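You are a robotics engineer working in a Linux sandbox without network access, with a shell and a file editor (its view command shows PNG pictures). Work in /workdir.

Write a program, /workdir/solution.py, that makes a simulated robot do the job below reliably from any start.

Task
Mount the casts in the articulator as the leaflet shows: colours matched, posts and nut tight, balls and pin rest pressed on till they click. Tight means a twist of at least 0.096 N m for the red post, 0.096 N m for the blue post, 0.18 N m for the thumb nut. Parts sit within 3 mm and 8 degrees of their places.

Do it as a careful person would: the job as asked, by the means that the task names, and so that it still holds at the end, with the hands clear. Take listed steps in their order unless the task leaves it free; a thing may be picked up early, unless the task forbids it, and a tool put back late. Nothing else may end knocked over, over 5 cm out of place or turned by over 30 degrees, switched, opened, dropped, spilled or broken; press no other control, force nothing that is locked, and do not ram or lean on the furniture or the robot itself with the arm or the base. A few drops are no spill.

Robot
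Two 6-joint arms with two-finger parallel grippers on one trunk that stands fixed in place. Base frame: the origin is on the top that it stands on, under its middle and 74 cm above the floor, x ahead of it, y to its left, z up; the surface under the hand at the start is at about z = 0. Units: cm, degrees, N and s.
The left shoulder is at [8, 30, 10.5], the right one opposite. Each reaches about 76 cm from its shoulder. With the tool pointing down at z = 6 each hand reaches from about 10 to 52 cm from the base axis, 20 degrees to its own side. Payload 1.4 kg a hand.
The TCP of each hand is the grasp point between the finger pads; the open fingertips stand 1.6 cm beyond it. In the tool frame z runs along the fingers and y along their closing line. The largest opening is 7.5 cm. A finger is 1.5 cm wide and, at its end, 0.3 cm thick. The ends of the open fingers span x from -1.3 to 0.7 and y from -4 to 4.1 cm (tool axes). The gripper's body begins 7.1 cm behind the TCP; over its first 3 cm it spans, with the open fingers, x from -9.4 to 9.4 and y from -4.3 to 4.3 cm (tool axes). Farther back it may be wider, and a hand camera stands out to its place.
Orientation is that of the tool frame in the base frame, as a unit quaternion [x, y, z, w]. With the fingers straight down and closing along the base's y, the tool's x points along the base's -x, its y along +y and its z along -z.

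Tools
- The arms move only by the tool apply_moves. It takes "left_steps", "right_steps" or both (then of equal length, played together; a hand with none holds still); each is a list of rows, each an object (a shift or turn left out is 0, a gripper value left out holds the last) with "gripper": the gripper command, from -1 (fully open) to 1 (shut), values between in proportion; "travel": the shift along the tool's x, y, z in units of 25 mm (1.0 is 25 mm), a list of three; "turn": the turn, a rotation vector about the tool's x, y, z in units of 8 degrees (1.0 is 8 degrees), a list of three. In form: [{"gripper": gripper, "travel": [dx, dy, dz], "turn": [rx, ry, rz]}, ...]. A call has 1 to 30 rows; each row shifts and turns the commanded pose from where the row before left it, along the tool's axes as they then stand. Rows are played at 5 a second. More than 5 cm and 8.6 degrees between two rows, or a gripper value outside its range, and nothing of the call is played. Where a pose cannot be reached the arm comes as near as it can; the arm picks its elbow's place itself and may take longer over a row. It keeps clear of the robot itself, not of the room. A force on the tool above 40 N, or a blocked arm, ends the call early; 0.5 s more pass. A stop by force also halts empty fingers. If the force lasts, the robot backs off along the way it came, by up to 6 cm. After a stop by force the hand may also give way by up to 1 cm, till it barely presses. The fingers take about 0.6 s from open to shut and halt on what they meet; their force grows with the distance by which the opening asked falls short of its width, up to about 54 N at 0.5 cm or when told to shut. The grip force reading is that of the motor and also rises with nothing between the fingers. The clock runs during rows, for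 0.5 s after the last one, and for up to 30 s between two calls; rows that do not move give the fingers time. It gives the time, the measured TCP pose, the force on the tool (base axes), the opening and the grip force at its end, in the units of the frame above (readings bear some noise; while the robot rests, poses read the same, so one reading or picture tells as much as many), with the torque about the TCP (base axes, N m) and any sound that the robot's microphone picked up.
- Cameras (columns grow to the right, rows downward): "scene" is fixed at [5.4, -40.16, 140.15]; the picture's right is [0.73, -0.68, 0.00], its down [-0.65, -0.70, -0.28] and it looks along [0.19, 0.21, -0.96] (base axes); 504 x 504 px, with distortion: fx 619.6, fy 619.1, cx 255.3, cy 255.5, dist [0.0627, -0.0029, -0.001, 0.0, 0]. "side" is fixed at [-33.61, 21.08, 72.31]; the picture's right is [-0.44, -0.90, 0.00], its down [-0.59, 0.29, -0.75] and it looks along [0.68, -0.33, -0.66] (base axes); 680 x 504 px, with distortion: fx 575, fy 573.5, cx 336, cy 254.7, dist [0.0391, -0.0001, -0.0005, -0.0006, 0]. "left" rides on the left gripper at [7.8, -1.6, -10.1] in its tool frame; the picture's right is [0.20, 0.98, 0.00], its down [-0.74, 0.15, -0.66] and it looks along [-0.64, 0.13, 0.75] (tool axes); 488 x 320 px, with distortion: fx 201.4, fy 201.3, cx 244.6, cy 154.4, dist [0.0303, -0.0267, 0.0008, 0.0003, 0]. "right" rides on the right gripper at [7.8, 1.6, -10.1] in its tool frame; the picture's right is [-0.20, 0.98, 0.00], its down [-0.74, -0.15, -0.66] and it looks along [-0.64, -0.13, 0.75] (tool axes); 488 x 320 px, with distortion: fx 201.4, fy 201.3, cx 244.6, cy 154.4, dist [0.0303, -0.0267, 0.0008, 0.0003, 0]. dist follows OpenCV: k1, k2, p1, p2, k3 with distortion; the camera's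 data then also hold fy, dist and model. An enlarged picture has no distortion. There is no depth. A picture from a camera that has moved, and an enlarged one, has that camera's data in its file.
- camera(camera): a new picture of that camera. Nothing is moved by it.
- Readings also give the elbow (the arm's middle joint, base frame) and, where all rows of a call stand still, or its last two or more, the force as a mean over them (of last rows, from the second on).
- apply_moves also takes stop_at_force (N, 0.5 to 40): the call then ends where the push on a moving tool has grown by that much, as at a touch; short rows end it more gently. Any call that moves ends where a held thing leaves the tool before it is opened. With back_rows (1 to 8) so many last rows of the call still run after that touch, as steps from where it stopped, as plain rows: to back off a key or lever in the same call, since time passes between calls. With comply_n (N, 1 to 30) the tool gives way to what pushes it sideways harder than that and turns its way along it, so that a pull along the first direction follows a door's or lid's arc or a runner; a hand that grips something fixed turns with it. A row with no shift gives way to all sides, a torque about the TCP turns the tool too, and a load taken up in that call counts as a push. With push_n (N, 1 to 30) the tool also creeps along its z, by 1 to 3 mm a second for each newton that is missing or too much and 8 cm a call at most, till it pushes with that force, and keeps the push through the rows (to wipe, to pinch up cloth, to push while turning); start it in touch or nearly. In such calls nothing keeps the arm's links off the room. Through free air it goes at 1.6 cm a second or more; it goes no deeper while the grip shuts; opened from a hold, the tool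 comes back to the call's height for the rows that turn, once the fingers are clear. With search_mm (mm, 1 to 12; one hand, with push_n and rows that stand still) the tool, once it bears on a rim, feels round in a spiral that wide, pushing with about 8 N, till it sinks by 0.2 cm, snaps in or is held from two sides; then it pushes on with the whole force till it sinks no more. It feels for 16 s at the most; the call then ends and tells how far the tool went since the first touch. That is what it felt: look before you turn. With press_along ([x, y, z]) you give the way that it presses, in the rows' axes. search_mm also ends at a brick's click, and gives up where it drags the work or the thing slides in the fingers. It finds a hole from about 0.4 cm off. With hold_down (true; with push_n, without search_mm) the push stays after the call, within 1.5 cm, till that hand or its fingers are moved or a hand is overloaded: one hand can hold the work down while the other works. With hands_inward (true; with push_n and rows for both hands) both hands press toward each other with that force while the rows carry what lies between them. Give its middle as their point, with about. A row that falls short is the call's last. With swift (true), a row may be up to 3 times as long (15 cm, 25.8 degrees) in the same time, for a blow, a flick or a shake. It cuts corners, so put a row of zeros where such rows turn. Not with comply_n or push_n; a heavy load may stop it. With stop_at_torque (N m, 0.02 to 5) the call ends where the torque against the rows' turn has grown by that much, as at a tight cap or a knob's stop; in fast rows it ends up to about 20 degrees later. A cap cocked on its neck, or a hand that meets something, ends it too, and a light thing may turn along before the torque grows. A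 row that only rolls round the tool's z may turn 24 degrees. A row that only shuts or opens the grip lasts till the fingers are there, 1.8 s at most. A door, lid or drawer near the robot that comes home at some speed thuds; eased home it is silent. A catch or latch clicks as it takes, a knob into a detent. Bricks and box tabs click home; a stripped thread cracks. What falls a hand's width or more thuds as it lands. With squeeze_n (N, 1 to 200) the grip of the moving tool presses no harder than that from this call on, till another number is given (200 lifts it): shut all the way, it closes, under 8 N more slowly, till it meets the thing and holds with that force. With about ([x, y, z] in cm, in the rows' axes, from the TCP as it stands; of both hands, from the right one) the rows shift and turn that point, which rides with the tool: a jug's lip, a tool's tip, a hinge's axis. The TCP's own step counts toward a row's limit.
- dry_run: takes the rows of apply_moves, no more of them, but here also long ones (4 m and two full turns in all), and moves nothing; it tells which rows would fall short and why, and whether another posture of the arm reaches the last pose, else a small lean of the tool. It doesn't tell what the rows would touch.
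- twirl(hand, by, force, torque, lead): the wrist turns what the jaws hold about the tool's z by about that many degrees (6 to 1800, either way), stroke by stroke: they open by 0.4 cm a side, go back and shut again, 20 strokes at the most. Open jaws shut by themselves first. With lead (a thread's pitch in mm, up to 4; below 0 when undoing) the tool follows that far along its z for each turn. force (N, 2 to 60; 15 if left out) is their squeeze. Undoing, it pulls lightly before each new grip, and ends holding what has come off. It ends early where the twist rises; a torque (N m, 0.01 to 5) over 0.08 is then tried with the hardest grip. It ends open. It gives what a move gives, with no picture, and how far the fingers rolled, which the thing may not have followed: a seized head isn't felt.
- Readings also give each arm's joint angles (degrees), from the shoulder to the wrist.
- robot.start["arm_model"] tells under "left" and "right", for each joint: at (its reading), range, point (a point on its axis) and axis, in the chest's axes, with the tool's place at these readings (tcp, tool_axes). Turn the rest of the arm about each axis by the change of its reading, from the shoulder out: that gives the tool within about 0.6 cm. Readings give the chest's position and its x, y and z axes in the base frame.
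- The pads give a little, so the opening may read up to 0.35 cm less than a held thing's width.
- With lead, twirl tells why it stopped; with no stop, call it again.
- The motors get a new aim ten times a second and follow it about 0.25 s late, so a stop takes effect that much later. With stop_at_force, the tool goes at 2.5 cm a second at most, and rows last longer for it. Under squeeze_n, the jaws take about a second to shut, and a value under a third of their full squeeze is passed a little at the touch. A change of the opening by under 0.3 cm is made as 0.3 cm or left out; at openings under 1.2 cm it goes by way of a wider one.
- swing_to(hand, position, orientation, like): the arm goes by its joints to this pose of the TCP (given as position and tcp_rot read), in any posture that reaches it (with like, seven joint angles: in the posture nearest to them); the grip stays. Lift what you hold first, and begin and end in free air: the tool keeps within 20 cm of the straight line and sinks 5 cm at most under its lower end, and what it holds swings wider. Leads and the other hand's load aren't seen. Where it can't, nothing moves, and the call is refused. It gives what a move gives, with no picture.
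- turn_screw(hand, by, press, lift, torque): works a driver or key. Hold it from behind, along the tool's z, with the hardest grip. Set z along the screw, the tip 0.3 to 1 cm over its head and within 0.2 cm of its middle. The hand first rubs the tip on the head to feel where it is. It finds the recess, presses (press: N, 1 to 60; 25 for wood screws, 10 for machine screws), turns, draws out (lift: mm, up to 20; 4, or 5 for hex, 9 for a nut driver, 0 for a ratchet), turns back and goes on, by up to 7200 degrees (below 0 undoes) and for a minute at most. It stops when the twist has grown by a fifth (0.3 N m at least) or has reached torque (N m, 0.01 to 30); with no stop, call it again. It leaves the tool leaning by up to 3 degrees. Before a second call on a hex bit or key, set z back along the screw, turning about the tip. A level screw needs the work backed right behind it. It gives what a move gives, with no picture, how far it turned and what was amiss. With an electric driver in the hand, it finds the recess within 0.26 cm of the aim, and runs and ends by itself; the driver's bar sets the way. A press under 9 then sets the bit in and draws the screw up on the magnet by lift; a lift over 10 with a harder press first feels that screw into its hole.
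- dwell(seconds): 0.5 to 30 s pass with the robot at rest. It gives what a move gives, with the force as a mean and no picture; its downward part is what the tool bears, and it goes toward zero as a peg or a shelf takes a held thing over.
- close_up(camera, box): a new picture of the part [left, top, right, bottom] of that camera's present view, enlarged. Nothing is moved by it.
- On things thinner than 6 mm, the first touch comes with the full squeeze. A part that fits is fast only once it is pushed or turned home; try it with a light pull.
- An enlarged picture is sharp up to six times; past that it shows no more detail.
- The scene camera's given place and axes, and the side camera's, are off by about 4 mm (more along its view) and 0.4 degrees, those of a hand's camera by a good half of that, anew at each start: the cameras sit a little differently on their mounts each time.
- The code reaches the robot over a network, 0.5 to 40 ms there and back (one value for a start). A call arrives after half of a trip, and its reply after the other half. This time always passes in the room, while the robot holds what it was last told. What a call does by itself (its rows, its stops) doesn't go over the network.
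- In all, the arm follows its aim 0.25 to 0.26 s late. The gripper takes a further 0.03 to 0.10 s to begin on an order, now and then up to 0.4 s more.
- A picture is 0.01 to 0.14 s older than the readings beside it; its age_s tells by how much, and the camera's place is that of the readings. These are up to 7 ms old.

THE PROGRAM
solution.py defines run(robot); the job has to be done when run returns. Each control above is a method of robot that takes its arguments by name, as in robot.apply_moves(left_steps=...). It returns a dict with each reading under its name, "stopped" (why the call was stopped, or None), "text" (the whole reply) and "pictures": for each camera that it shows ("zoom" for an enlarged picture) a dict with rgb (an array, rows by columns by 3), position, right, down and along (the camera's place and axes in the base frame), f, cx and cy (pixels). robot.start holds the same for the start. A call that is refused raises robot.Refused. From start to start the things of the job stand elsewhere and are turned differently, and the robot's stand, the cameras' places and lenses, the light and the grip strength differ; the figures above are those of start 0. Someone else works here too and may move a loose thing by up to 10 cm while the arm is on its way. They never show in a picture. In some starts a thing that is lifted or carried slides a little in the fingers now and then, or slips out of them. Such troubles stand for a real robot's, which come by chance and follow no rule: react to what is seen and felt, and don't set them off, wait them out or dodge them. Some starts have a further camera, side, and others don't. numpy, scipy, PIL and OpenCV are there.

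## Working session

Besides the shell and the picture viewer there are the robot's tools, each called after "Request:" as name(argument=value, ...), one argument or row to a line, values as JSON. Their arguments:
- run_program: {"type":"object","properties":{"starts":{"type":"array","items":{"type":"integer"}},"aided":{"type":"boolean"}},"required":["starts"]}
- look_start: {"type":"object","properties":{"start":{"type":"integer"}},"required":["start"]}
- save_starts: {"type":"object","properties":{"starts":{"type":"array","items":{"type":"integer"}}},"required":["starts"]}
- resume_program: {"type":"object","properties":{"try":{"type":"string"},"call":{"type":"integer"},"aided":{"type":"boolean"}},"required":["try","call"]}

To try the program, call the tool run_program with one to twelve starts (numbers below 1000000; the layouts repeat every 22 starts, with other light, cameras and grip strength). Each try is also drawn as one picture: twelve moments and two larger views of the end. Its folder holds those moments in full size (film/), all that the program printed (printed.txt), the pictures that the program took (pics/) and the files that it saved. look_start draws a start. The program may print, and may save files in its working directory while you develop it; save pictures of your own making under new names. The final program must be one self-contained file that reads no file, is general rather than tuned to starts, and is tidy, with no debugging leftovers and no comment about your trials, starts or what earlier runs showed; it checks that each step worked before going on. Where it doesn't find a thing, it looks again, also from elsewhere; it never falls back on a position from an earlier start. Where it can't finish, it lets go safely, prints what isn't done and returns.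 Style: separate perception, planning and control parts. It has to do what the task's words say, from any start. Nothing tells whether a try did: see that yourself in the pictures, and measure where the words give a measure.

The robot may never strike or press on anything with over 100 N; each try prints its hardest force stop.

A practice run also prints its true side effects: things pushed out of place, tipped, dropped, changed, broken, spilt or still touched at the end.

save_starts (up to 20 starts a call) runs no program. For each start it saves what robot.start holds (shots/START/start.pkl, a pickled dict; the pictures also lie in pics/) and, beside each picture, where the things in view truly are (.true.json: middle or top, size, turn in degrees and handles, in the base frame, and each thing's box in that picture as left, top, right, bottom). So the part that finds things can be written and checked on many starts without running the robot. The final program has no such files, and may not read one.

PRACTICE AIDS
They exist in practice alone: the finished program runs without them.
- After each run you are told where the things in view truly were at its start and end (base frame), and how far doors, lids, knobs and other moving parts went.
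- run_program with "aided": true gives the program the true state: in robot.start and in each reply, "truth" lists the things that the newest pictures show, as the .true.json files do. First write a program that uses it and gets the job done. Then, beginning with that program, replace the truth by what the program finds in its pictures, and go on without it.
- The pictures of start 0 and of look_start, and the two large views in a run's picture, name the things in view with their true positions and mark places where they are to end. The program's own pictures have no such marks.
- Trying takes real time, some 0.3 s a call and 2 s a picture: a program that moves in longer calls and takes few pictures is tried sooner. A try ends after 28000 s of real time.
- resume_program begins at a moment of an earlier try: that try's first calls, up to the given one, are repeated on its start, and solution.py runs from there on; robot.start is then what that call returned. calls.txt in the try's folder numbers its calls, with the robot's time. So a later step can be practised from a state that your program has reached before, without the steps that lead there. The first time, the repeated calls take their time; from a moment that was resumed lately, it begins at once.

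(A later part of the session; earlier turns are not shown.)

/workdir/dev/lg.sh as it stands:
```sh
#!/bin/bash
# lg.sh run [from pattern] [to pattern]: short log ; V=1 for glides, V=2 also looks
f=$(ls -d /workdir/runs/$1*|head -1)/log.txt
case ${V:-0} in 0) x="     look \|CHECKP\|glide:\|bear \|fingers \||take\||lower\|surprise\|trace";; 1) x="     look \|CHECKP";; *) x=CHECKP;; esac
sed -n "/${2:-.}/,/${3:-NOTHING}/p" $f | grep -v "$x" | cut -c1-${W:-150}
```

Request:
resume_program(
  try="024_start16",
  call=555,
  aided=true,
)

```text
start 16: the program ran to its end; ended at 1148 s after 333 calls; force stops 0; side effects: none; picture: runs/025_start16/film.png
truly, at the start (base frame, cm): articulator base middle [19.6, -3.1, 1.4], turned 102.0 degrees; cross beam middle [31.6, 15.5, 0.5], turned -85.0 degrees; green mounting plate middle [21.0, -18.6, 0.8], turned 132.0 degrees; lower cast middle [20.6, -29.6, 1.9], turned -117.0 degrees; wax bite middle [29.7, -41.5, 0.5], turned 132.0 degrees; upper cast middle [40.8, -10.6, 2.2], turned -45.0 degrees; orange mounting plate middle [41.9, -21.2, 1.5], turned 17.0 degrees; upper arm middle [44.2, 20.0, 0.8], turned -110.0 degrees; incisal pin middle [23.9, 11.1, 7.0], turned -99.0 degrees; red post middle [25.6, 21.3, 5.2], turned -99.0 degrees; red hinge ball middle [33.8, -31.8, 0.9], turned 81.0 degrees; blue post middle [24.8, 16.1, 5.2], turned -99.0 degrees; blue hinge ball middle [39.2, 6.5, 0.9], turned -116.0 degrees; pin rest middle [36.3, 42.5, 0.6], turned -133.0 degrees; thumb nut middle [40.2, -44.1, 0.8], turned -70.0 degrees; parts board middle [24.8, 16.1, 2.1], turned -99.0 degrees
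truly, at the end (base frame, cm): articulator base middle [19.6, -3.1, 1.4], turned 102.0 degrees; cross beam middle [13.2, -4.4, 8.8], turned -78.0 degrees; green mounting plate middle [18.9, -3.2, 2.3], turned 100.0 degrees; lower cast middle [18.9, -3.2, 4.4], turned 98.0 degrees; wax bite middle [18.4, -3.3, 6.3], turned 95.0 degrees; upper cast middle [18.9, -3.4, 8.6], turned 92.0 degrees; orange mounting plate middle [18.9, -3.4, 11.6], turned 90.0 degrees; upper arm middle [19.4, -3.2, 11.7], turned 101.0 degrees; incisal pin middle [25.6, -1.9, 8.5], turned -114.0 degrees; red post middle [14.4, -9.8, 5.9], turned -40.0 degrees; red hinge ball middle [14.4, -9.8, 10.6], turned -78.0 degrees; blue post middle [12.1, 1.0, 5.9], turned 170.0 degrees; blue hinge ball middle [12.1, 1.0, 10.6], turned 104.0 degrees; pin rest middle [25.6, -1.8, 2.1], turned 135.0 degrees; thumb nut middle [18.9, -3.4, 13.0], turned -145.0 degrees; parts board middle [24.8, 16.1, 2.1], turned -99.0 degrees
```

```bash
cd /workdir; dev/lg.sh 025
```

```text
[557 687s] mount upper arm
[557 687s]    plan [leg(left grip(tilt 0) [18.96 -3.24 10.75] c5.7)]
[559 692s] |calibrate left
[566 706s]    cal [-1.21 -0.15 -0.13] [ 0.   -0.62 -0.16  0.01 -0.12 -2.22  1.08 -0.89] mount [  7.96  -1.92 -10.06]
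[579 720s]   truth upper arm [44.2, 20.0, 0.8] yaw -110.0 tilt 0 [0.0, 1.6] belief [44.14 20.03  0.79] yaw -111.1 tilt 0.0
[582 722s]    in hand [-0.11 -0.01 -0.07 -0.04 -0.64 -0.03]
[593 733s]    = upper arm: true xy [0.16 0.03] z [13.1, 14.9] yaw 0 tilt 1 | belief [ 0.01 -0.01  2.36] yaw 0.2 tilt 0.3
[599 738s]    sank to 0.22 [ 0. -0.  0.] true 10.8 2
[599 738s]    = upper arm: true xy [0.16 0.03] z [10.8, 13.0] yaw 1 tilt 2 | belief [0.01 0.05 0.22] yaw 0.4 tilt 0.6
[602 741s]    = upper arm: true xy [0.16 0.03] z [10.8, 12.5] yaw 0 tilt 0 | belief [ 0.03  0.08 -0.05] yaw 0.4 tilt 1.5
[603 741s] mount incisal pin
[603 741s]    plan [leg(left grip(tilt -30) [25.59 -1.8   2.7 ] c3.7)]
[613 752s]   truth incisal pin [24.0, 10.8, 7.0] yaw -99.0 tilt 2 [1.2, 12.8] belief [24.   10.79  6.98] yaw -99.0 tilt 2.2
[616 755s]    in hand [ 0.03  0.06 -0.03  0.59  1.09 -0.6 ]
[635 766s]    = incisal pin: true xy [-0.17  0.05] z [12.5, 24.1] yaw 144 tilt 2 | belief [0.02 0.15 9.86] yaw 144.3 tilt 0.2
[637 768s]    sank to 9.63 [ 0.  0. -0.] true 12.3 3
[647 773s]    = incisal pin: true xy [ 0.   -0.09] z [12.5, 24.2] yaw 144 tilt 2 | belief [0.22 0.08 9.86] yaw 144.2 tilt 0.2
[649 774s]    sank to 9.65 [ 0.  0. -0.] true 12.3 3
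[661 781s]    = incisal pin: true xy [-0.21 -0.14] z [12.6, 24.3] yaw 144 tilt 2 | belief [ 0.01 -0.03  9.97] yaw 144.2 tilt 0.2
[663 782s]    sank to 9.66 [ 0.09 -0.11 -0.  ] true 12.3 3
[669 785s]    = incisal pin: true xy [ 0.12 -0.01] z [12.6, 24.3] yaw 144 tilt 2 | belief [0.3  0.07 9.92] yaw 144.3 tilt 0.3
[683 798s]    sank to 0.02 [-0.09  0.11  0.  ] true 2.8 1
[683 798s]    = incisal pin: true xy [0.02 0.01] z [2.8, 14.4] yaw 144 tilt 1 | belief [0.21 0.03 0.02] yaw 144.6 tilt 0.6
[686 801s]    = incisal pin: true xy [ 0.   -0.09] z [2.7, 14.3] yaw 144 tilt 1 | belief [ 0.12  0.02 -0.05] yaw 144.5 tilt 0.7
[687 801s] mount thumb nut
[687 801s]    plan [leg(right grip(tilt -10) [19.01 -3.17 11.95] c2.7)]
[688 805s] |calibrate right
[694 819s]    cal [ 0.06 -0.23  0.01] [-0.11 -0.14 -0.12 -0.08 -0.07  0.19 -0.78  0.16] mount [ 7.84  1.57 -9.98]
[702 829s]   truth thumb nut [40.2, -44.1, 0.8] yaw -70.0 tilt 0 [0.0, 1.6] belief [ 40.24 -44.18   0.77] yaw -70.0 tilt 0.0
[705 831s]    in hand [-0.22  0.01 -0.25 -0.35  0.46  0.17]
[712 844s]    = thumb nut: true xy [0.15 0.03] z [13.4, 15.1] yaw -112 tilt 1 | belief [ 0.1  -0.03  1.57] yaw -111.3 tilt 0.5
[720 858s]    sank to 0.75 [0. 0. 0.] true 12.6 1
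[726 864s]    = thumb nut: true xy [0.15 0.03] z [13.1, 14.7] yaw -112 tilt 2 | belief [ 0.02 -0.01  1.24] yaw -111.8 tilt 0.2
[734 878s]    sank to 0.73 [0. 0. 0.] true 12.6 1
[739 882s]    = thumb nut: true xy [ 0.32 -0.1 ] z [13.3, 15.0] yaw -112 tilt 2 | belief [ 0.14 -0.17  1.42] yaw -111.7 tilt 0.1
[747 896s]    sank to 0.72 [0.13 0.05 0.  ] true 12.6 1
[752 901s]    = thumb nut: true xy [0.17 0.13] z [13.3, 15.0] yaw -112 tilt 2 | belief [0.06 0.12 1.51] yaw -111.9 tilt 0.7
[760 915s]    sank to 0.69 [-0.13 -0.05  0.  ] true 12.6 1
[766 922s]    = thumb nut: true xy [0.46 0.07] z [13.3, 15.0] yaw -111 tilt 1 | belief [ 0.25 -0.01  1.47] yaw -111.6 tilt 0.2
[776 940s]    sank to 0.73 [-0.05  0.13  0.  ] true 12.6 1
[791 958s]    = thumb nut: true xy [-0.07 -0.02] z [13.5, 15.1] yaw -110 tilt 1 | belief [-0.07 -0.05  1.51] yaw -111.8 tilt 0.1
[793 962s]    sank to 1.25 [ 0.05 -0.13 -0.  ] true 13.2 1
[803 972s]    = thumb nut: true xy [ 0.28 -0.3 ] z [13.4, 15.1] yaw -110 tilt 2 | belief [ 0.13 -0.29  1.52] yaw -111.7 tilt 0.1
[813 989s]    sank to 0.69 [0.26 0.11 0.  ] true 12.6 1
[817 993s]    = thumb nut: true xy [0.11 0.35] z [13.5, 15.1] yaw -111 tilt 1 | belief [0.02 0.31 1.52] yaw -112.2 tilt 0.2
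[819 997s]    sank to 1.22 [-0.26 -0.11  0.  ] true 13.2 0
[823 1001s]    = thumb nut: true xy [ 0.44 -0.03] z [13.5, 15.2] yaw -111 tilt 1 | belief [ 0.29 -0.11  1.52] yaw -112.0 tilt 0.3
[829 1012s]    sank to 0.66 [0.07 0.18 0.  ] true 12.6 1
[829 1012s]    = thumb nut: true xy [ 0.34 -0.01] z [12.6, 14.3] yaw -110 tilt 1 | belief [ 0.19 -0.15  0.66] yaw -111.8 tilt 1.1
[832 1016s]    = thumb nut: true xy [ 0.22 -0.08] z [12.6, 14.2] yaw -110 tilt 0 | belief [ 0.15 -0.24  0.54] yaw -112.0 tilt 1.9
[832 1016s] screw thumb nut
[832 1016s]    sweep [right grip(tilt -5) 3.46]
[840 1029s]   truth thumb nut [19.0, -3.0, 13.4] yaw -8.0 tilt 0 [12.6, 14.2] belief [18.95 -2.75 13.41] yaw -10.5 tilt 9.4
[887 1148s]    = thumb nut: true xy [-0.15  0.1 ] z [12.2, 13.8] yaw 113 tilt 0 | belief [0.11 0.08 0.29] yaw -111.0 tilt 3.9
```

```bash
cd /workdir
V=1 dev/lg.sh 025 "screw thumb" | cut -c1-70 | paste - - | head -30; grep CHECKP runs/025_start16/log.txt; V=2 dev/lg.sh 025 "^.616" "^.637" | grep "look\|surp"; python3 dev/view.py 025_start16 593,608,613,620,634,635,696,702,705,711,712,720 3
```

```text
[832 1016s] screw thumb nut	[832 1016s]    sweep [right grip(tilt -5) 3.46]
[834 1020s]      surprise thumb nut as right sees it 55	[834 1020s]      surprise thumb nut as right sees it 51
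[834 1020s]      surprise thumb nut as right sees it 43	[834 1020s]      surprise thumb nut as right sees it 31
[836 1023s]      surprise thumb nut as right sees it 52	[838 1026s]      surprise thumb nut as right sees it 46
[840 1029s]      surprise thumb nut as right sees it 47	[840 1029s]   truth thumb nut [19.0, -3.0, 13.4] yaw -8.0 tilt 0 [12.6
[841 1032s]    fingers 2.79 18.9 {'squeeze_n': 20}	[842 1038s]    trace Tz 0.09 w 2.7
[843 1039s]    fingers 4.12 0.0 {}	[844 1044s]    trace Tz -0.03 w 4.12
[845 1044s]      surprise thumb nut as right sees it 35	[845 1044s]      surprise thumb nut as right sees it 32
[845 1044s]      surprise thumb nut as right sees it 27	[846 1046s]    fingers 2.73 19.2 {'squeeze_n': 20}
[847 1052s]    trace Tz 0.07 w 2.73	[848 1053s]    fingers 4.15 0.0 {}
[849 1058s]    trace Tz -0.03 w 4.15	[852 1061s]    fingers 2.73 18.7 {'squeeze_n': 20}
[853 1067s]    trace Tz 0.04 w 2.73	[854 1068s]    fingers 4.12 0.0 {}
[855 1073s]    trace Tz -0.04 w 4.12	[857 1075s]    fingers 2.76 19.9 {'squeeze_n': 20}
[858 1081s]    trace Tz 0.1 w 2.76	[859 1082s]    fingers 4.15 0.0 {}
[860 1087s]    trace Tz -0.07 w 4.15	[863 1090s]    fingers 2.73 19.3 {'squeeze_n': 20}
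[864 1095s]    trace Tz 0.02 w 2.73	[865 1096s]    fingers 4.12 0.0 {}
[866 1102s]    trace Tz -0.08 w 4.12	[869 1104s]    fingers 2.76 20.0 {'squeeze_n': 20}
[870 1110s]    trace Tz 0.07 w 2.76	[871 1112s]    fingers 4.15 0.1 {}
[872 1117s]    trace Tz -0.08 w 4.15	[875 1119s]    fingers 2.7 50.6 {'squeeze_n': 200}
[876 1125s]    trace Tz 0.06 w 2.7	[877 1126s]    fingers 4.09 0.1 {}
[878 1132s]    trace Tz -0.05 w 4.09	[881 1134s]    fingers 2.7 51.0 {'squeeze_n': 200}
[882 1139s]    trace Tz 0.08 w 2.7	[883 1140s]    fingers 4.12 0.0 {}
[884 1146s]    trace Tz -0.04 w 4.12	[887 1148s]    = thumb nut: true xy [-0.15  0.1 ] z [12.2, 13.8] yaw 1
[602 741s] CHECKPOINT m11 call 602
[686 801s] CHECKPOINT m12 call 686
[832 1016s] CHECKPOINT m13 call 832
[887 1148s] CHECKPOINT f13 call 887
[616 755s]     look l incisal pin m0.75 l25 d0.16 | base m0.80 l38 d0.03
[618 757s]     look l upper arm m0.94 l10 d0.10 | incisal pin m0.77 l39 d0.04
[620 758s]     look l upper arm m0.93 l25 d0.02 | incisal pin m0.70 l39 d0.04
[624 761s]     look l upper arm m0.92 l25 d0.04 | incisal pin m0.75 l39 d0.03
[625 761s]     look s upper arm m0.89 l64 d0.11 | incisal pin m0.00 l0 d0.10 | base m0.67 l69 d0.08
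[629 763s]     look l upper arm m0.92 l25 d0.03 | incisal pin m0.72 l38 d0.05
[631 764s]     look l upper arm m0.92 l24 d0.04 | incisal pin m0.73 l39 d0.15
[635 766s]     look l upper arm m0.92 l24 d0.08 | incisal pin m0.72 l38 d0.04
[637 768s]     look l upper arm m0.89 l25 d0.11 | incisal pin m0.77 l37 d0.03
```

View /workdir/pics/m1.png

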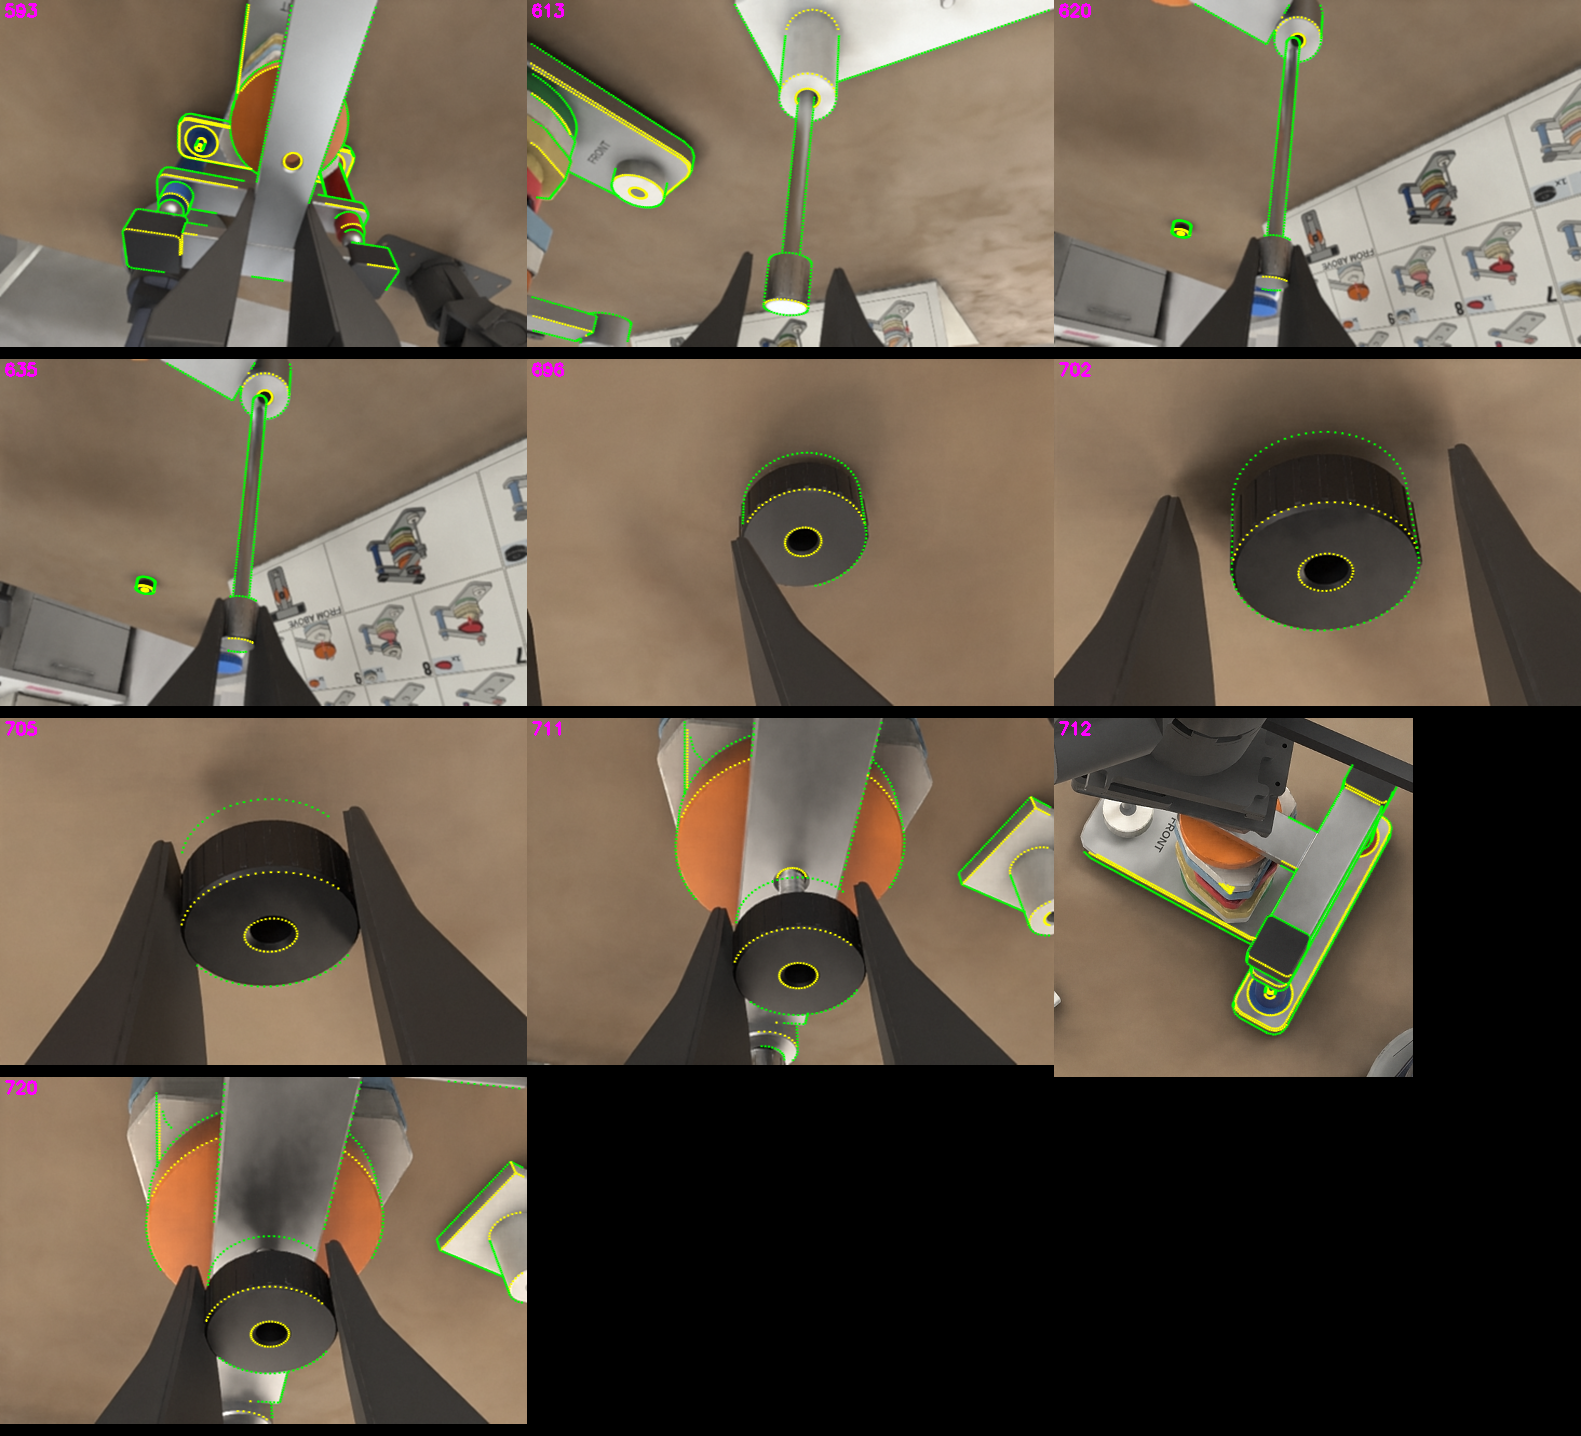

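```bash
cd /workdir && wc -l src/*.py dev/*.py && cat build.py
```

```text
   116 src/a_geometry.py
   182 src/b_shapes.py
    71 src/b_things.py
   193 src/c_belief.py
   208 src/c_vision.py
   134 src/c_weyes.py
    92 src/d_kinematics.py
   139 src/e_room.py
   338 src/f_planner.py
    38 src/f_steps.py
   133 src/g_arm.py
   271 src/h_skills.py
    14 dev/a1.py
    21 dev/armdata.py
    48 dev/armfit.py
    52 dev/dims.py
     5 dev/env.py
    20 dev/feas.py
    44 dev/fitdims.py
    77 dev/lib0.py
    64 dev/lib1.py
    35 dev/mkobs.py
    28 dev/mkobs2.py
    14 dev/plot.py
    23 dev/rect.py
    87 dev/spy.py
     6 dev/t1.py
    11 dev/t2.py
    17 dev/t3.py
    10 dev/t4.py
     8 dev/t5.py
    17 dev/t6.py
     8 dev/t7.py
    47 dev/t8.py
    10 dev/t9.py
    53 dev/tr.py
    22 dev/view.py
    13 dev/ws.py
    70 dev/x0.py
     5 dev/x1.py
     3 dev/x2.py
  2747 total
"""build.py [dev file ...]: concatenates src (and dev tails) into solution.py"""
import glob,sys
text=''.join(open(f).read() for f in sorted(glob.glob('/workdir/src/*.py')))
for f in sys.argv[1:]: text+='\n\n'+open(f'/workdir/dev/{f}.py').read()
compile(text,'solution.py','exec')
open('/workdir/solution.py','w').write(text); print(len(text.splitlines()),'lines')
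```

```bash
cd /workdir && cat src/a_geometry.py src/b_shapes.py src/b_things.py
```

```text
"""Mount the casts in the dental articulator.

The file has five parts: geometry, shapes of the parts, perception, planning and control; the
job at its end puts them together. Lengths are in cm, angles in radians unless a name says
otherwise, and a pose is a 4 x 4 matrix.
"""
import functools
import itertools
from dataclasses import dataclass, replace

import cv2
import numpy as np
from scipy.linalg import block_diag
from scipy.spatial.transform import Rotation

# ======================================================================================
# Geometry
# ======================================================================================

DEG = np.pi / 180
X, Y, Z = np.eye(3)


def norm(v):
    return np.linalg.norm(v, axis=-1)


def unit(v):
    return v / (norm(v)[..., None] + 1e-12)


def wrap(angle):
    return (angle + np.pi) % (2 * np.pi) - np.pi


def rot(vector):
    """Rotation matrices of one or many rotation vectors."""
    return Rotation.from_rotvec(vector).as_matrix()


def rotvec(matrix):
    return Rotation.from_matrix(matrix).as_rotvec()


def turn_onto(a, b):
    """The least rotation that takes direction a onto direction b."""
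    axis = np.cross(a, b)
    return rot(unit(axis) * np.arctan2(norm(axis), a @ b))


def pose(position=(0, 0, 0), rotation=np.eye(3)):
    position, rotation = np.asarray(position, float), np.asarray(rotation, float)
    out = np.zeros(np.broadcast_shapes(position.shape[:-1], rotation.shape[:-2]) + (4, 4))
    out[..., :3, :3], out[..., :3, 3], out[..., 3, 3] = rotation, position, 1
    return out


def flat_pose(x, y, yaw=0.0, z=0.0):
    return pose((x, y, z), rot(yaw * Z))


def yaw_of(T):
    return np.arctan2(T[1, 0] - T[0, 1], T[0, 0] + T[1, 1])


def inverse(T):
    back = np.swapaxes(T[..., :3, :3], -1, -2)
    return pose(-(back @ T[..., :3, 3:])[..., 0], back)


def carry(T, points):
    """Points (n x 3) given in the frame T, in T's parent frame; T may be a stack of poses."""
    return points @ np.swapaxes(T[..., :3, :3], -1, -2) + T[..., None, :3, 3]


def point(T, p):
    return T[..., :3, :3] @ np.asarray(p, float) + T[..., :3, 3]


def shifted(T, shift):
    """T moved by a shift given in its parent frame."""
    return pose(T[..., :3, 3] + shift, T[..., :3, :3])


def turned(T, rotation, centre):
    """T turned about a point of its parent frame."""
    return pose(centre - rotation @ centre, rotation) @ T


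def nudge(step):
    """The pose of a small step: three shifts, then a rotation vector."""
    return pose(step[..., :3], rot(step[..., 3:]))


def step_of(T):
    return np.concatenate([T[..., :3, 3], rotvec(T[..., :3, :3])], -1)


def adjoint(T):
    """The matrix that expresses a small step of the frame T in T's parent frame."""
    out = np.zeros((6, 6))
    out[:3, :3] = out[3:, 3:] = T[:3, :3]
    out[:3, 3:] = np.cross(T[:3, 3], T[:3, :3].T).T
    return out


def between(A, B, fractions):
    """Poses along the straight way from A to B."""
    f = np.asarray(fractions, float)[:, None]
    spin = rotvec(A[:3, :3].T @ B[:3, :3])
    return pose(A[:3, 3] + f * (B[:3, 3] - A[:3, 3]), A[:3, :3] @ rot(f * spin))


def gap(A, B):
    """Distance and angle between two poses."""
    return norm(A[:3, 3] - B[:3, 3]), norm(rotvec(A[:3, :3].T @ B[:3, :3]))
# ======================================================================================
# Shapes of the parts
# ======================================================================================

EDGE_SPACING = 0.12
ROUND = 40


def circle(radius, x=0.0, y=0.0):
    a = np.arange(ROUND) * 2 * np.pi / ROUND
    return np.c_[x + radius * np.cos(a), y + radius * np.sin(a)]


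def rectangle(x0, x1, y0, y1, radius=0.0):
    if not radius:
        return np.array([(x1, y1), (x0, y1), (x0, y0), (x1, y0)], float)
    centres = rectangle(x0 + radius, x1 - radius, y0 + radius, y1 - radius)
    return np.array([c + radius * np.array([np.cos(a), np.sin(a)])
                     for k, c in enumerate(centres) for a in (k + np.arange(4) / 3) * np.pi / 2])


def mirrored(*right_half):
    """An outline from its right half, listed from the front to the back."""
    return np.array(list(right_half) + [(-x, y) for x, y in right_half[::-1] if x], float)


def inset(outline, by):
    along = unit(np.roll(outline, -1, 0) - outline)
    inward = np.c_[-along[:, 1], along[:, 0]]
    before = np.roll(inward, 1, 0)
    return outline + by * (inward + before) / (1 + (inward * before).sum(1))[:, None]


def level(outline, z):
    return np.c_[outline, np.full(len(outline), z)]


@dataclass
class Solid:
    """A convex solid through rings of points; one that isn't drawn only hides what is behind it."""
    rings: np.ndarray
    colour: str
    drawn: bool = True

    def __post_init__(self):
        low, high = self.rings[:-1], self.rings[1:]
        self.sides = unit(np.cross(np.roll(low, -1, 1) - high, np.roll(high, -1, 1) - low))
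        self.ends = unit(np.array([np.cross(r - r.mean(0), np.roll(r, -1, 0) - r.mean(0)).sum(0) * s
                                   for r, s in ((self.rings[0], -1), (self.rings[-1], 1))]))
        every = 2 if self.rings.shape[1] == ROUND else 1
        self.normals = np.vstack([self.sides[:, ::every].reshape(-1, 3), self.ends])
        on_faces = np.vstack([low[:, ::every].reshape(-1, 3), self.rings[[0, -1], 0]])
        self.offsets = (self.normals * on_faces).sum(1)
        self.corners = self.rings.reshape(-1, 3)
        self.centre = (self.corners.min(0) + self.corners.max(0)) / 2
        self.radius = norm(self.corners - self.centre).max()

    def edges(self):
        """Each edge's two ends and the normals of its two faces."""
        count = self.rings.shape[1]
        faces = np.concatenate([np.tile(self.ends[0], (1, count, 1)), self.sides, np.tile(self.ends[1], (1, count, 1))])
        around = self.rings, np.roll(self.rings, -1, 1), faces[:-1], faces[1:]
        upward = self.rings[:-1], self.rings[1:], np.roll(self.sides, 1, 1), self.sides
        return [np.vstack([a.reshape(-1, 3), b.reshape(-1, 3)]) for a, b in zip(around, upward)]

    def contains(self, points):
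        return (points @ self.normals.T - self.offsets).max(1) < 0

    def blocks(self, eye, points):
        """Which of the points this solid hides from the eye."""
        rays = points - eye
        near = np.flatnonzero(norm(np.cross(unit(rays), self.centre - eye)) < self.radius)
        speed = rays[near] @ self.normals.T
        reached = (self.offsets - self.normals @ eye) / np.where(np.abs(speed) < 1e-9, 1e-9, speed)
        enter = np.where(speed < 0, reached, 0).max(1, initial=0)
        leave = np.where(speed < 0, 1, reached).min(1, initial=1)
        out = np.zeros(len(points), bool)
        out[near] = enter < leave
        return out


def prism(outline, z0, z1, colour, top=0.0, bottom=0.0, drawn=True):
    """An upright prism; top and bottom are the sizes of its chamfers."""
    rings = [level(inset(outline, bottom), z0)] if bottom else []
    rings += [level(outline, z0 + bottom), level(outline, z1 - top)]
    rings += [level(inset(outline, top), z1)] if top else []
    return Solid(np.array(rings), colour, drawn)


@dataclass
class Mark:
    """A flat mark or the mouth of a hole, on a face that looks up (1) or down (-1)."""
    outline: np.ndarray
    z: float
    colour: str
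    facing: int = 1


def along_edges(a, b):
    """Evenly spaced points on edges: their edge, place, direction and share of its length."""
    counts = np.maximum(np.round(norm(b - a) / EDGE_SPACING), 1).astype(int)
    edge = np.repeat(np.arange(len(a)), counts)
    fraction = (np.concatenate([np.arange(n) for n in counts]) + 0.5) / counts[edge]
    return edge, a[edge] + fraction[:, None] * (b - a)[edge], unit(b - a)[edge], (norm(b - a) / counts)[edge]


class Shape:
    """What a thing looks like: convex solids, flat marks and at most one ball (centre, radius)."""

    def __init__(self, solids, marks=(), ball=None):
        self.solids, self.marks, self.ball = list(solids), list(marks), ball
        rows = [self._solid_edges(s) for s in self.solids if s.drawn] + [self._mark_edges(m) for m in self.marks]
        self.points, self.tangents, self.first, self.second, self.lengths, self.sharp, self.hollow = (
            np.concatenate(column) for column in zip(*rows))
        if ball:
            centre, radius = ball
            rings = [level(circle(radius * np.cos(a)), centre[2] + radius * np.sin(a)) for a in np.linspace(-1.3, 1.3, 7)]
            self.solids.append(Solid(np.array(rings), "grey", drawn=False))
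        self.corners = np.vstack([s.corners for s in self.solids])
        self.centre = (self.corners.min(0) + self.corners.max(0)) / 2
        self.radius = norm(self.corners - self.centre).max()

    def _solid_edges(self, solid):
        a, b, first, second = solid.edges()
        edge, points, tangents, lengths = along_edges(a, b)
        first, second = first[edge], second[edge]
        cosine = (first * second).sum(1, keepdims=True)
        others = [s for s in self.solids if s.drawn and s is not solid]

        def buried(offset, solids=others):
            return np.any([s.contains(points + 0.015 * offset) for s in solids] + [np.zeros(len(points), bool)], 0)

        def seamless(face, other):
            beyond = 2 * unit(other - cosine * face)
            return buried(beyond - face, [s for s in others if s.colour == solid.colour]) & ~buried(beyond + face)

        off_first, off_second = buried(first - second / 2), buried(second - first / 2)
        hollow = buried(first + second)
        keep = np.where(hollow, off_first ^ off_second, ~(off_first | off_second))
        keep &= ~(seamless(first, second) | seamless(second, first))
        first, second = (np.where((hollow & off)[:, None], -n, n) for off, n in ((off_first, first), (off_second, second)))
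        return [v[keep] for v in (points, tangents, first, second, lengths, cosine[:, 0] < np.cos(33 * DEG), hollow)]

    @staticmethod
    def _mark_edges(mark):
        ring = level(mark.outline, mark.z)
        _, points, tangents, lengths = along_edges(ring, np.roll(ring, -1, 0))
        normals, yes = np.tile(mark.facing * Z, (len(points), 1)), np.ones(len(points), bool)
        return points, tangents, normals, normals, lengths, yes, ~yes

    def outline(self, eye):
        """The edge points that face an eye: place, direction, length, a way off the surface, rim or not."""
        sight = unit(eye - self.points)
        a, b = (sight * self.first).sum(1), (sight * self.second).sum(1)
        rim = ((a > 0) != (b > 0)) & ~self.hollow
        use = rim | (self.sharp & (np.minimum(a, b) > 0.08))
        rows = [self.points[use], self.tangents[use], self.lengths[use], unit(self.first + self.second)[use], rim[use]]
        if self.ball:
            centre, radius = self.ball
            back = radius ** 2 / norm(eye - centre)
            frame = turn_onto(Z, unit(eye - centre))
            ring = level(circle(np.sqrt(radius ** 2 - back ** 2)), back) @ frame.T
            extra = [centre + ring, unit(np.cross(frame[:, 2], ring)), np.full(ROUND, 2 * np.pi * radius / ROUND),
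                     unit(ring), np.ones(ROUND, bool)]
            rows = [np.concatenate(pair) for pair in zip(rows, extra)]
        return rows


class Blob:
    """Balls (x, y, z, radius) that only hide what is behind them."""

    def __init__(self, balls):
        self.balls, self.solids = balls, [self]
        self.centre = balls[:, :3].mean(0)
        self.radius = (norm(balls[:, :3] - self.centre) + balls[:, 3]).max()

    def blocks(self, eye, points):
        rays, centres = points - eye, self.balls[:, :3] - eye
        nearest = (rays @ centres.T / (rays ** 2).sum(1, keepdims=True)).clip(0, 1)
        return (norm(nearest[..., None] * rays[:, None] - centres) < self.balls[:, 3]).any(1)




def key_block(z, colour):
    return prism(mirrored((0.85, -0.9), (1.35, 0.9)), z, z + 0.6, colour, top=0.12)


def base_shape():
    plates = [prism(outline, 0.3, 1.5, "grey", 0.1, 0.1)
              for outline in (rectangle(-7.4, 7.4, 4.1, 7.5, 0.8), rectangle(-3.2, 3.2, -8.8, 4.4, 1.2))]
    studs = [prism(circle(0.3, x, 5.8), 1.5, 2.7, "grey", 0.08) for x in (-5.5, 5.5)]
    discs = [Mark(circle(1.3, x, 5.8), 1.5, colour) for x, colour in ((-5.5, "red"), (5.5, "blue"))]
    return Shape(plates + studs + [key_block(1.5, "grey"), prism(circle(0.5, 0, -6.8), 1.5, 2.2, "grey", 0.12)], discs)


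def post_shape(colour):
    return Shape([prism(circle(0.9), 0, 6.75, colour), prism(circle(0.44), 6.75, 8.8, "grey", 0.12)])


def ball_shape(colour):
    return Shape([prism(circle(0.89), 0.03, 1.3, colour)], [Mark(circle(0.57), 0.03, colour, -1)], (1.88 * Z, 0.7))


def plate_shape(colour, top):
    return Shape([prism(circle(2.8), 0, 0.97, colour), top], [Mark(mirrored((0, -2.52), (0.42, -1.79)), 1.0, "white")])


def upper_arm_shape():
    sockets = [prism(rectangle(x, x + 2.57, 4.5, 7.07, 0.25), 0, 1.58, "black") for x in (-6.8, 4.23)]
    bars = [prism(rectangle(-1.19, 1.19, -5.77, 4.6), 0.36, 1.18, "grey"),
            prism(rectangle(-4.23, 4.23, 4.6, 6.96), 0.36, 1.18, "grey")]
    holes = [Mark(circle(0.35), 1.18, "black"), Mark(circle(0.34, 0, -6.8), 1.58, "black")]
    return Shape(sockets + bars + [prism(circle(1.08, 0, -6.8), 0, 1.58, "grey")], holes)


CAST = mirrored((1.27, -2.8), (2.64, -1.19), (3.33, 1.77), (2.635, 2.79))
TEETH = mirrored((0.8, -2.0), (2.0, -1.2), (2.7, 0.2), (3.05, 1.7), (2.8, 2.2))
BITE = mirrored((0, -2.74), (1.45, -2.37), (2.7, -1.14), (3.3, 1.05), (3.04, 1.55), (0, 2.35))
SHAPES = {
    "base": base_shape(),
    "board": Shape([prism(rectangle(-7.5, 7.5, -2.4, 2.4), 0, 0.8, "white"), prism(circle(1.1, 5.2), 0.8, 4.2, "white")],
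                   [Mark(circle(0.46, 5.2), 4.2, "grey")]),
    "red post": post_shape("red"),
    "blue post": post_shape("blue"),
    "beam": Shape([prism(rectangle(-6.82, 6.82, -1.1, 1.1, 0.52), 0, 0.95, "grey")],
                  [Mark(circle(0.51, x), 0.97, "black") for x in (-5.5, 5.5)]),
    "red ball": ball_shape("red"),
    "blue ball": ball_shape("blue"),
    "green plate": plate_shape("green", key_block(0.99, "green")),
    "pin rest": Shape([prism(circle(1.5), 0, 1.12, "white")], [Mark(circle(0.5), 1.2, "grey")]),
    "lower cast": Shape([prism(inset(CAST, 0.08), 0, 1.2, "white"), prism(CAST, 1.2, 2.28, "yellow"),
                         prism(TEETH, 2.27, 3.75, "yellow", drawn=False)]),
    "wax bite": Shape([prism(BITE, 0, 0.97, "pink")], [Mark(inset(BITE, 0.24), 0.97, "pink")]),
    "upper cast": Shape([prism(TEETH, -0.05, 1.31, "slate", drawn=False), prism(CAST, 1.3, 2.6, "slate"),
                         prism(inset(CAST, 0.03), 2.6, 3.68, "white"), key_block(3.69, "white")]),
    "orange plate": plate_shape("orange", prism(circle(0.29), 0.97, 3.0, "grey", 0.08)),
    "upper arm": upper_arm_shape(),
    "incisal pin": Shape([prism(circle(0.3), 0, 10.0, "grey"), prism(circle(0.71), 10.0, 11.58, "grey")]),
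    "thumb nut": Shape([prism(circle(1.4), 0, 1.53, "black")], [Mark(circle(0.41), 1.56, "black")]),
}
ROUND_PARTS = {"red post", "blue post", "red ball", "blue ball", "pin rest", "incisal pin", "thumb nut"}


def hand_shape(opening, margin=0.2):
    """The fingers and the hand's body, a little enlarged: they hide what is behind them."""
    def finger(side):
        rings = [level(rectangle(left - margin, 0.55 + margin,
                                 *sorted((side * (opening / 2 - margin / 2), side * (opening / 2 + thick + margin)))), z)
                 for z, left, thick in ((-4.7, -9.4, 2.4), (1.6 + margin, -1.0, 0.3))]
        return Solid(np.array(rings), "black", drawn=False)

    return Shape([finger(1), finger(-1), prism(rectangle(-9.4, 1, -6.5, 6.5), -8, -4.5, "black")])
```

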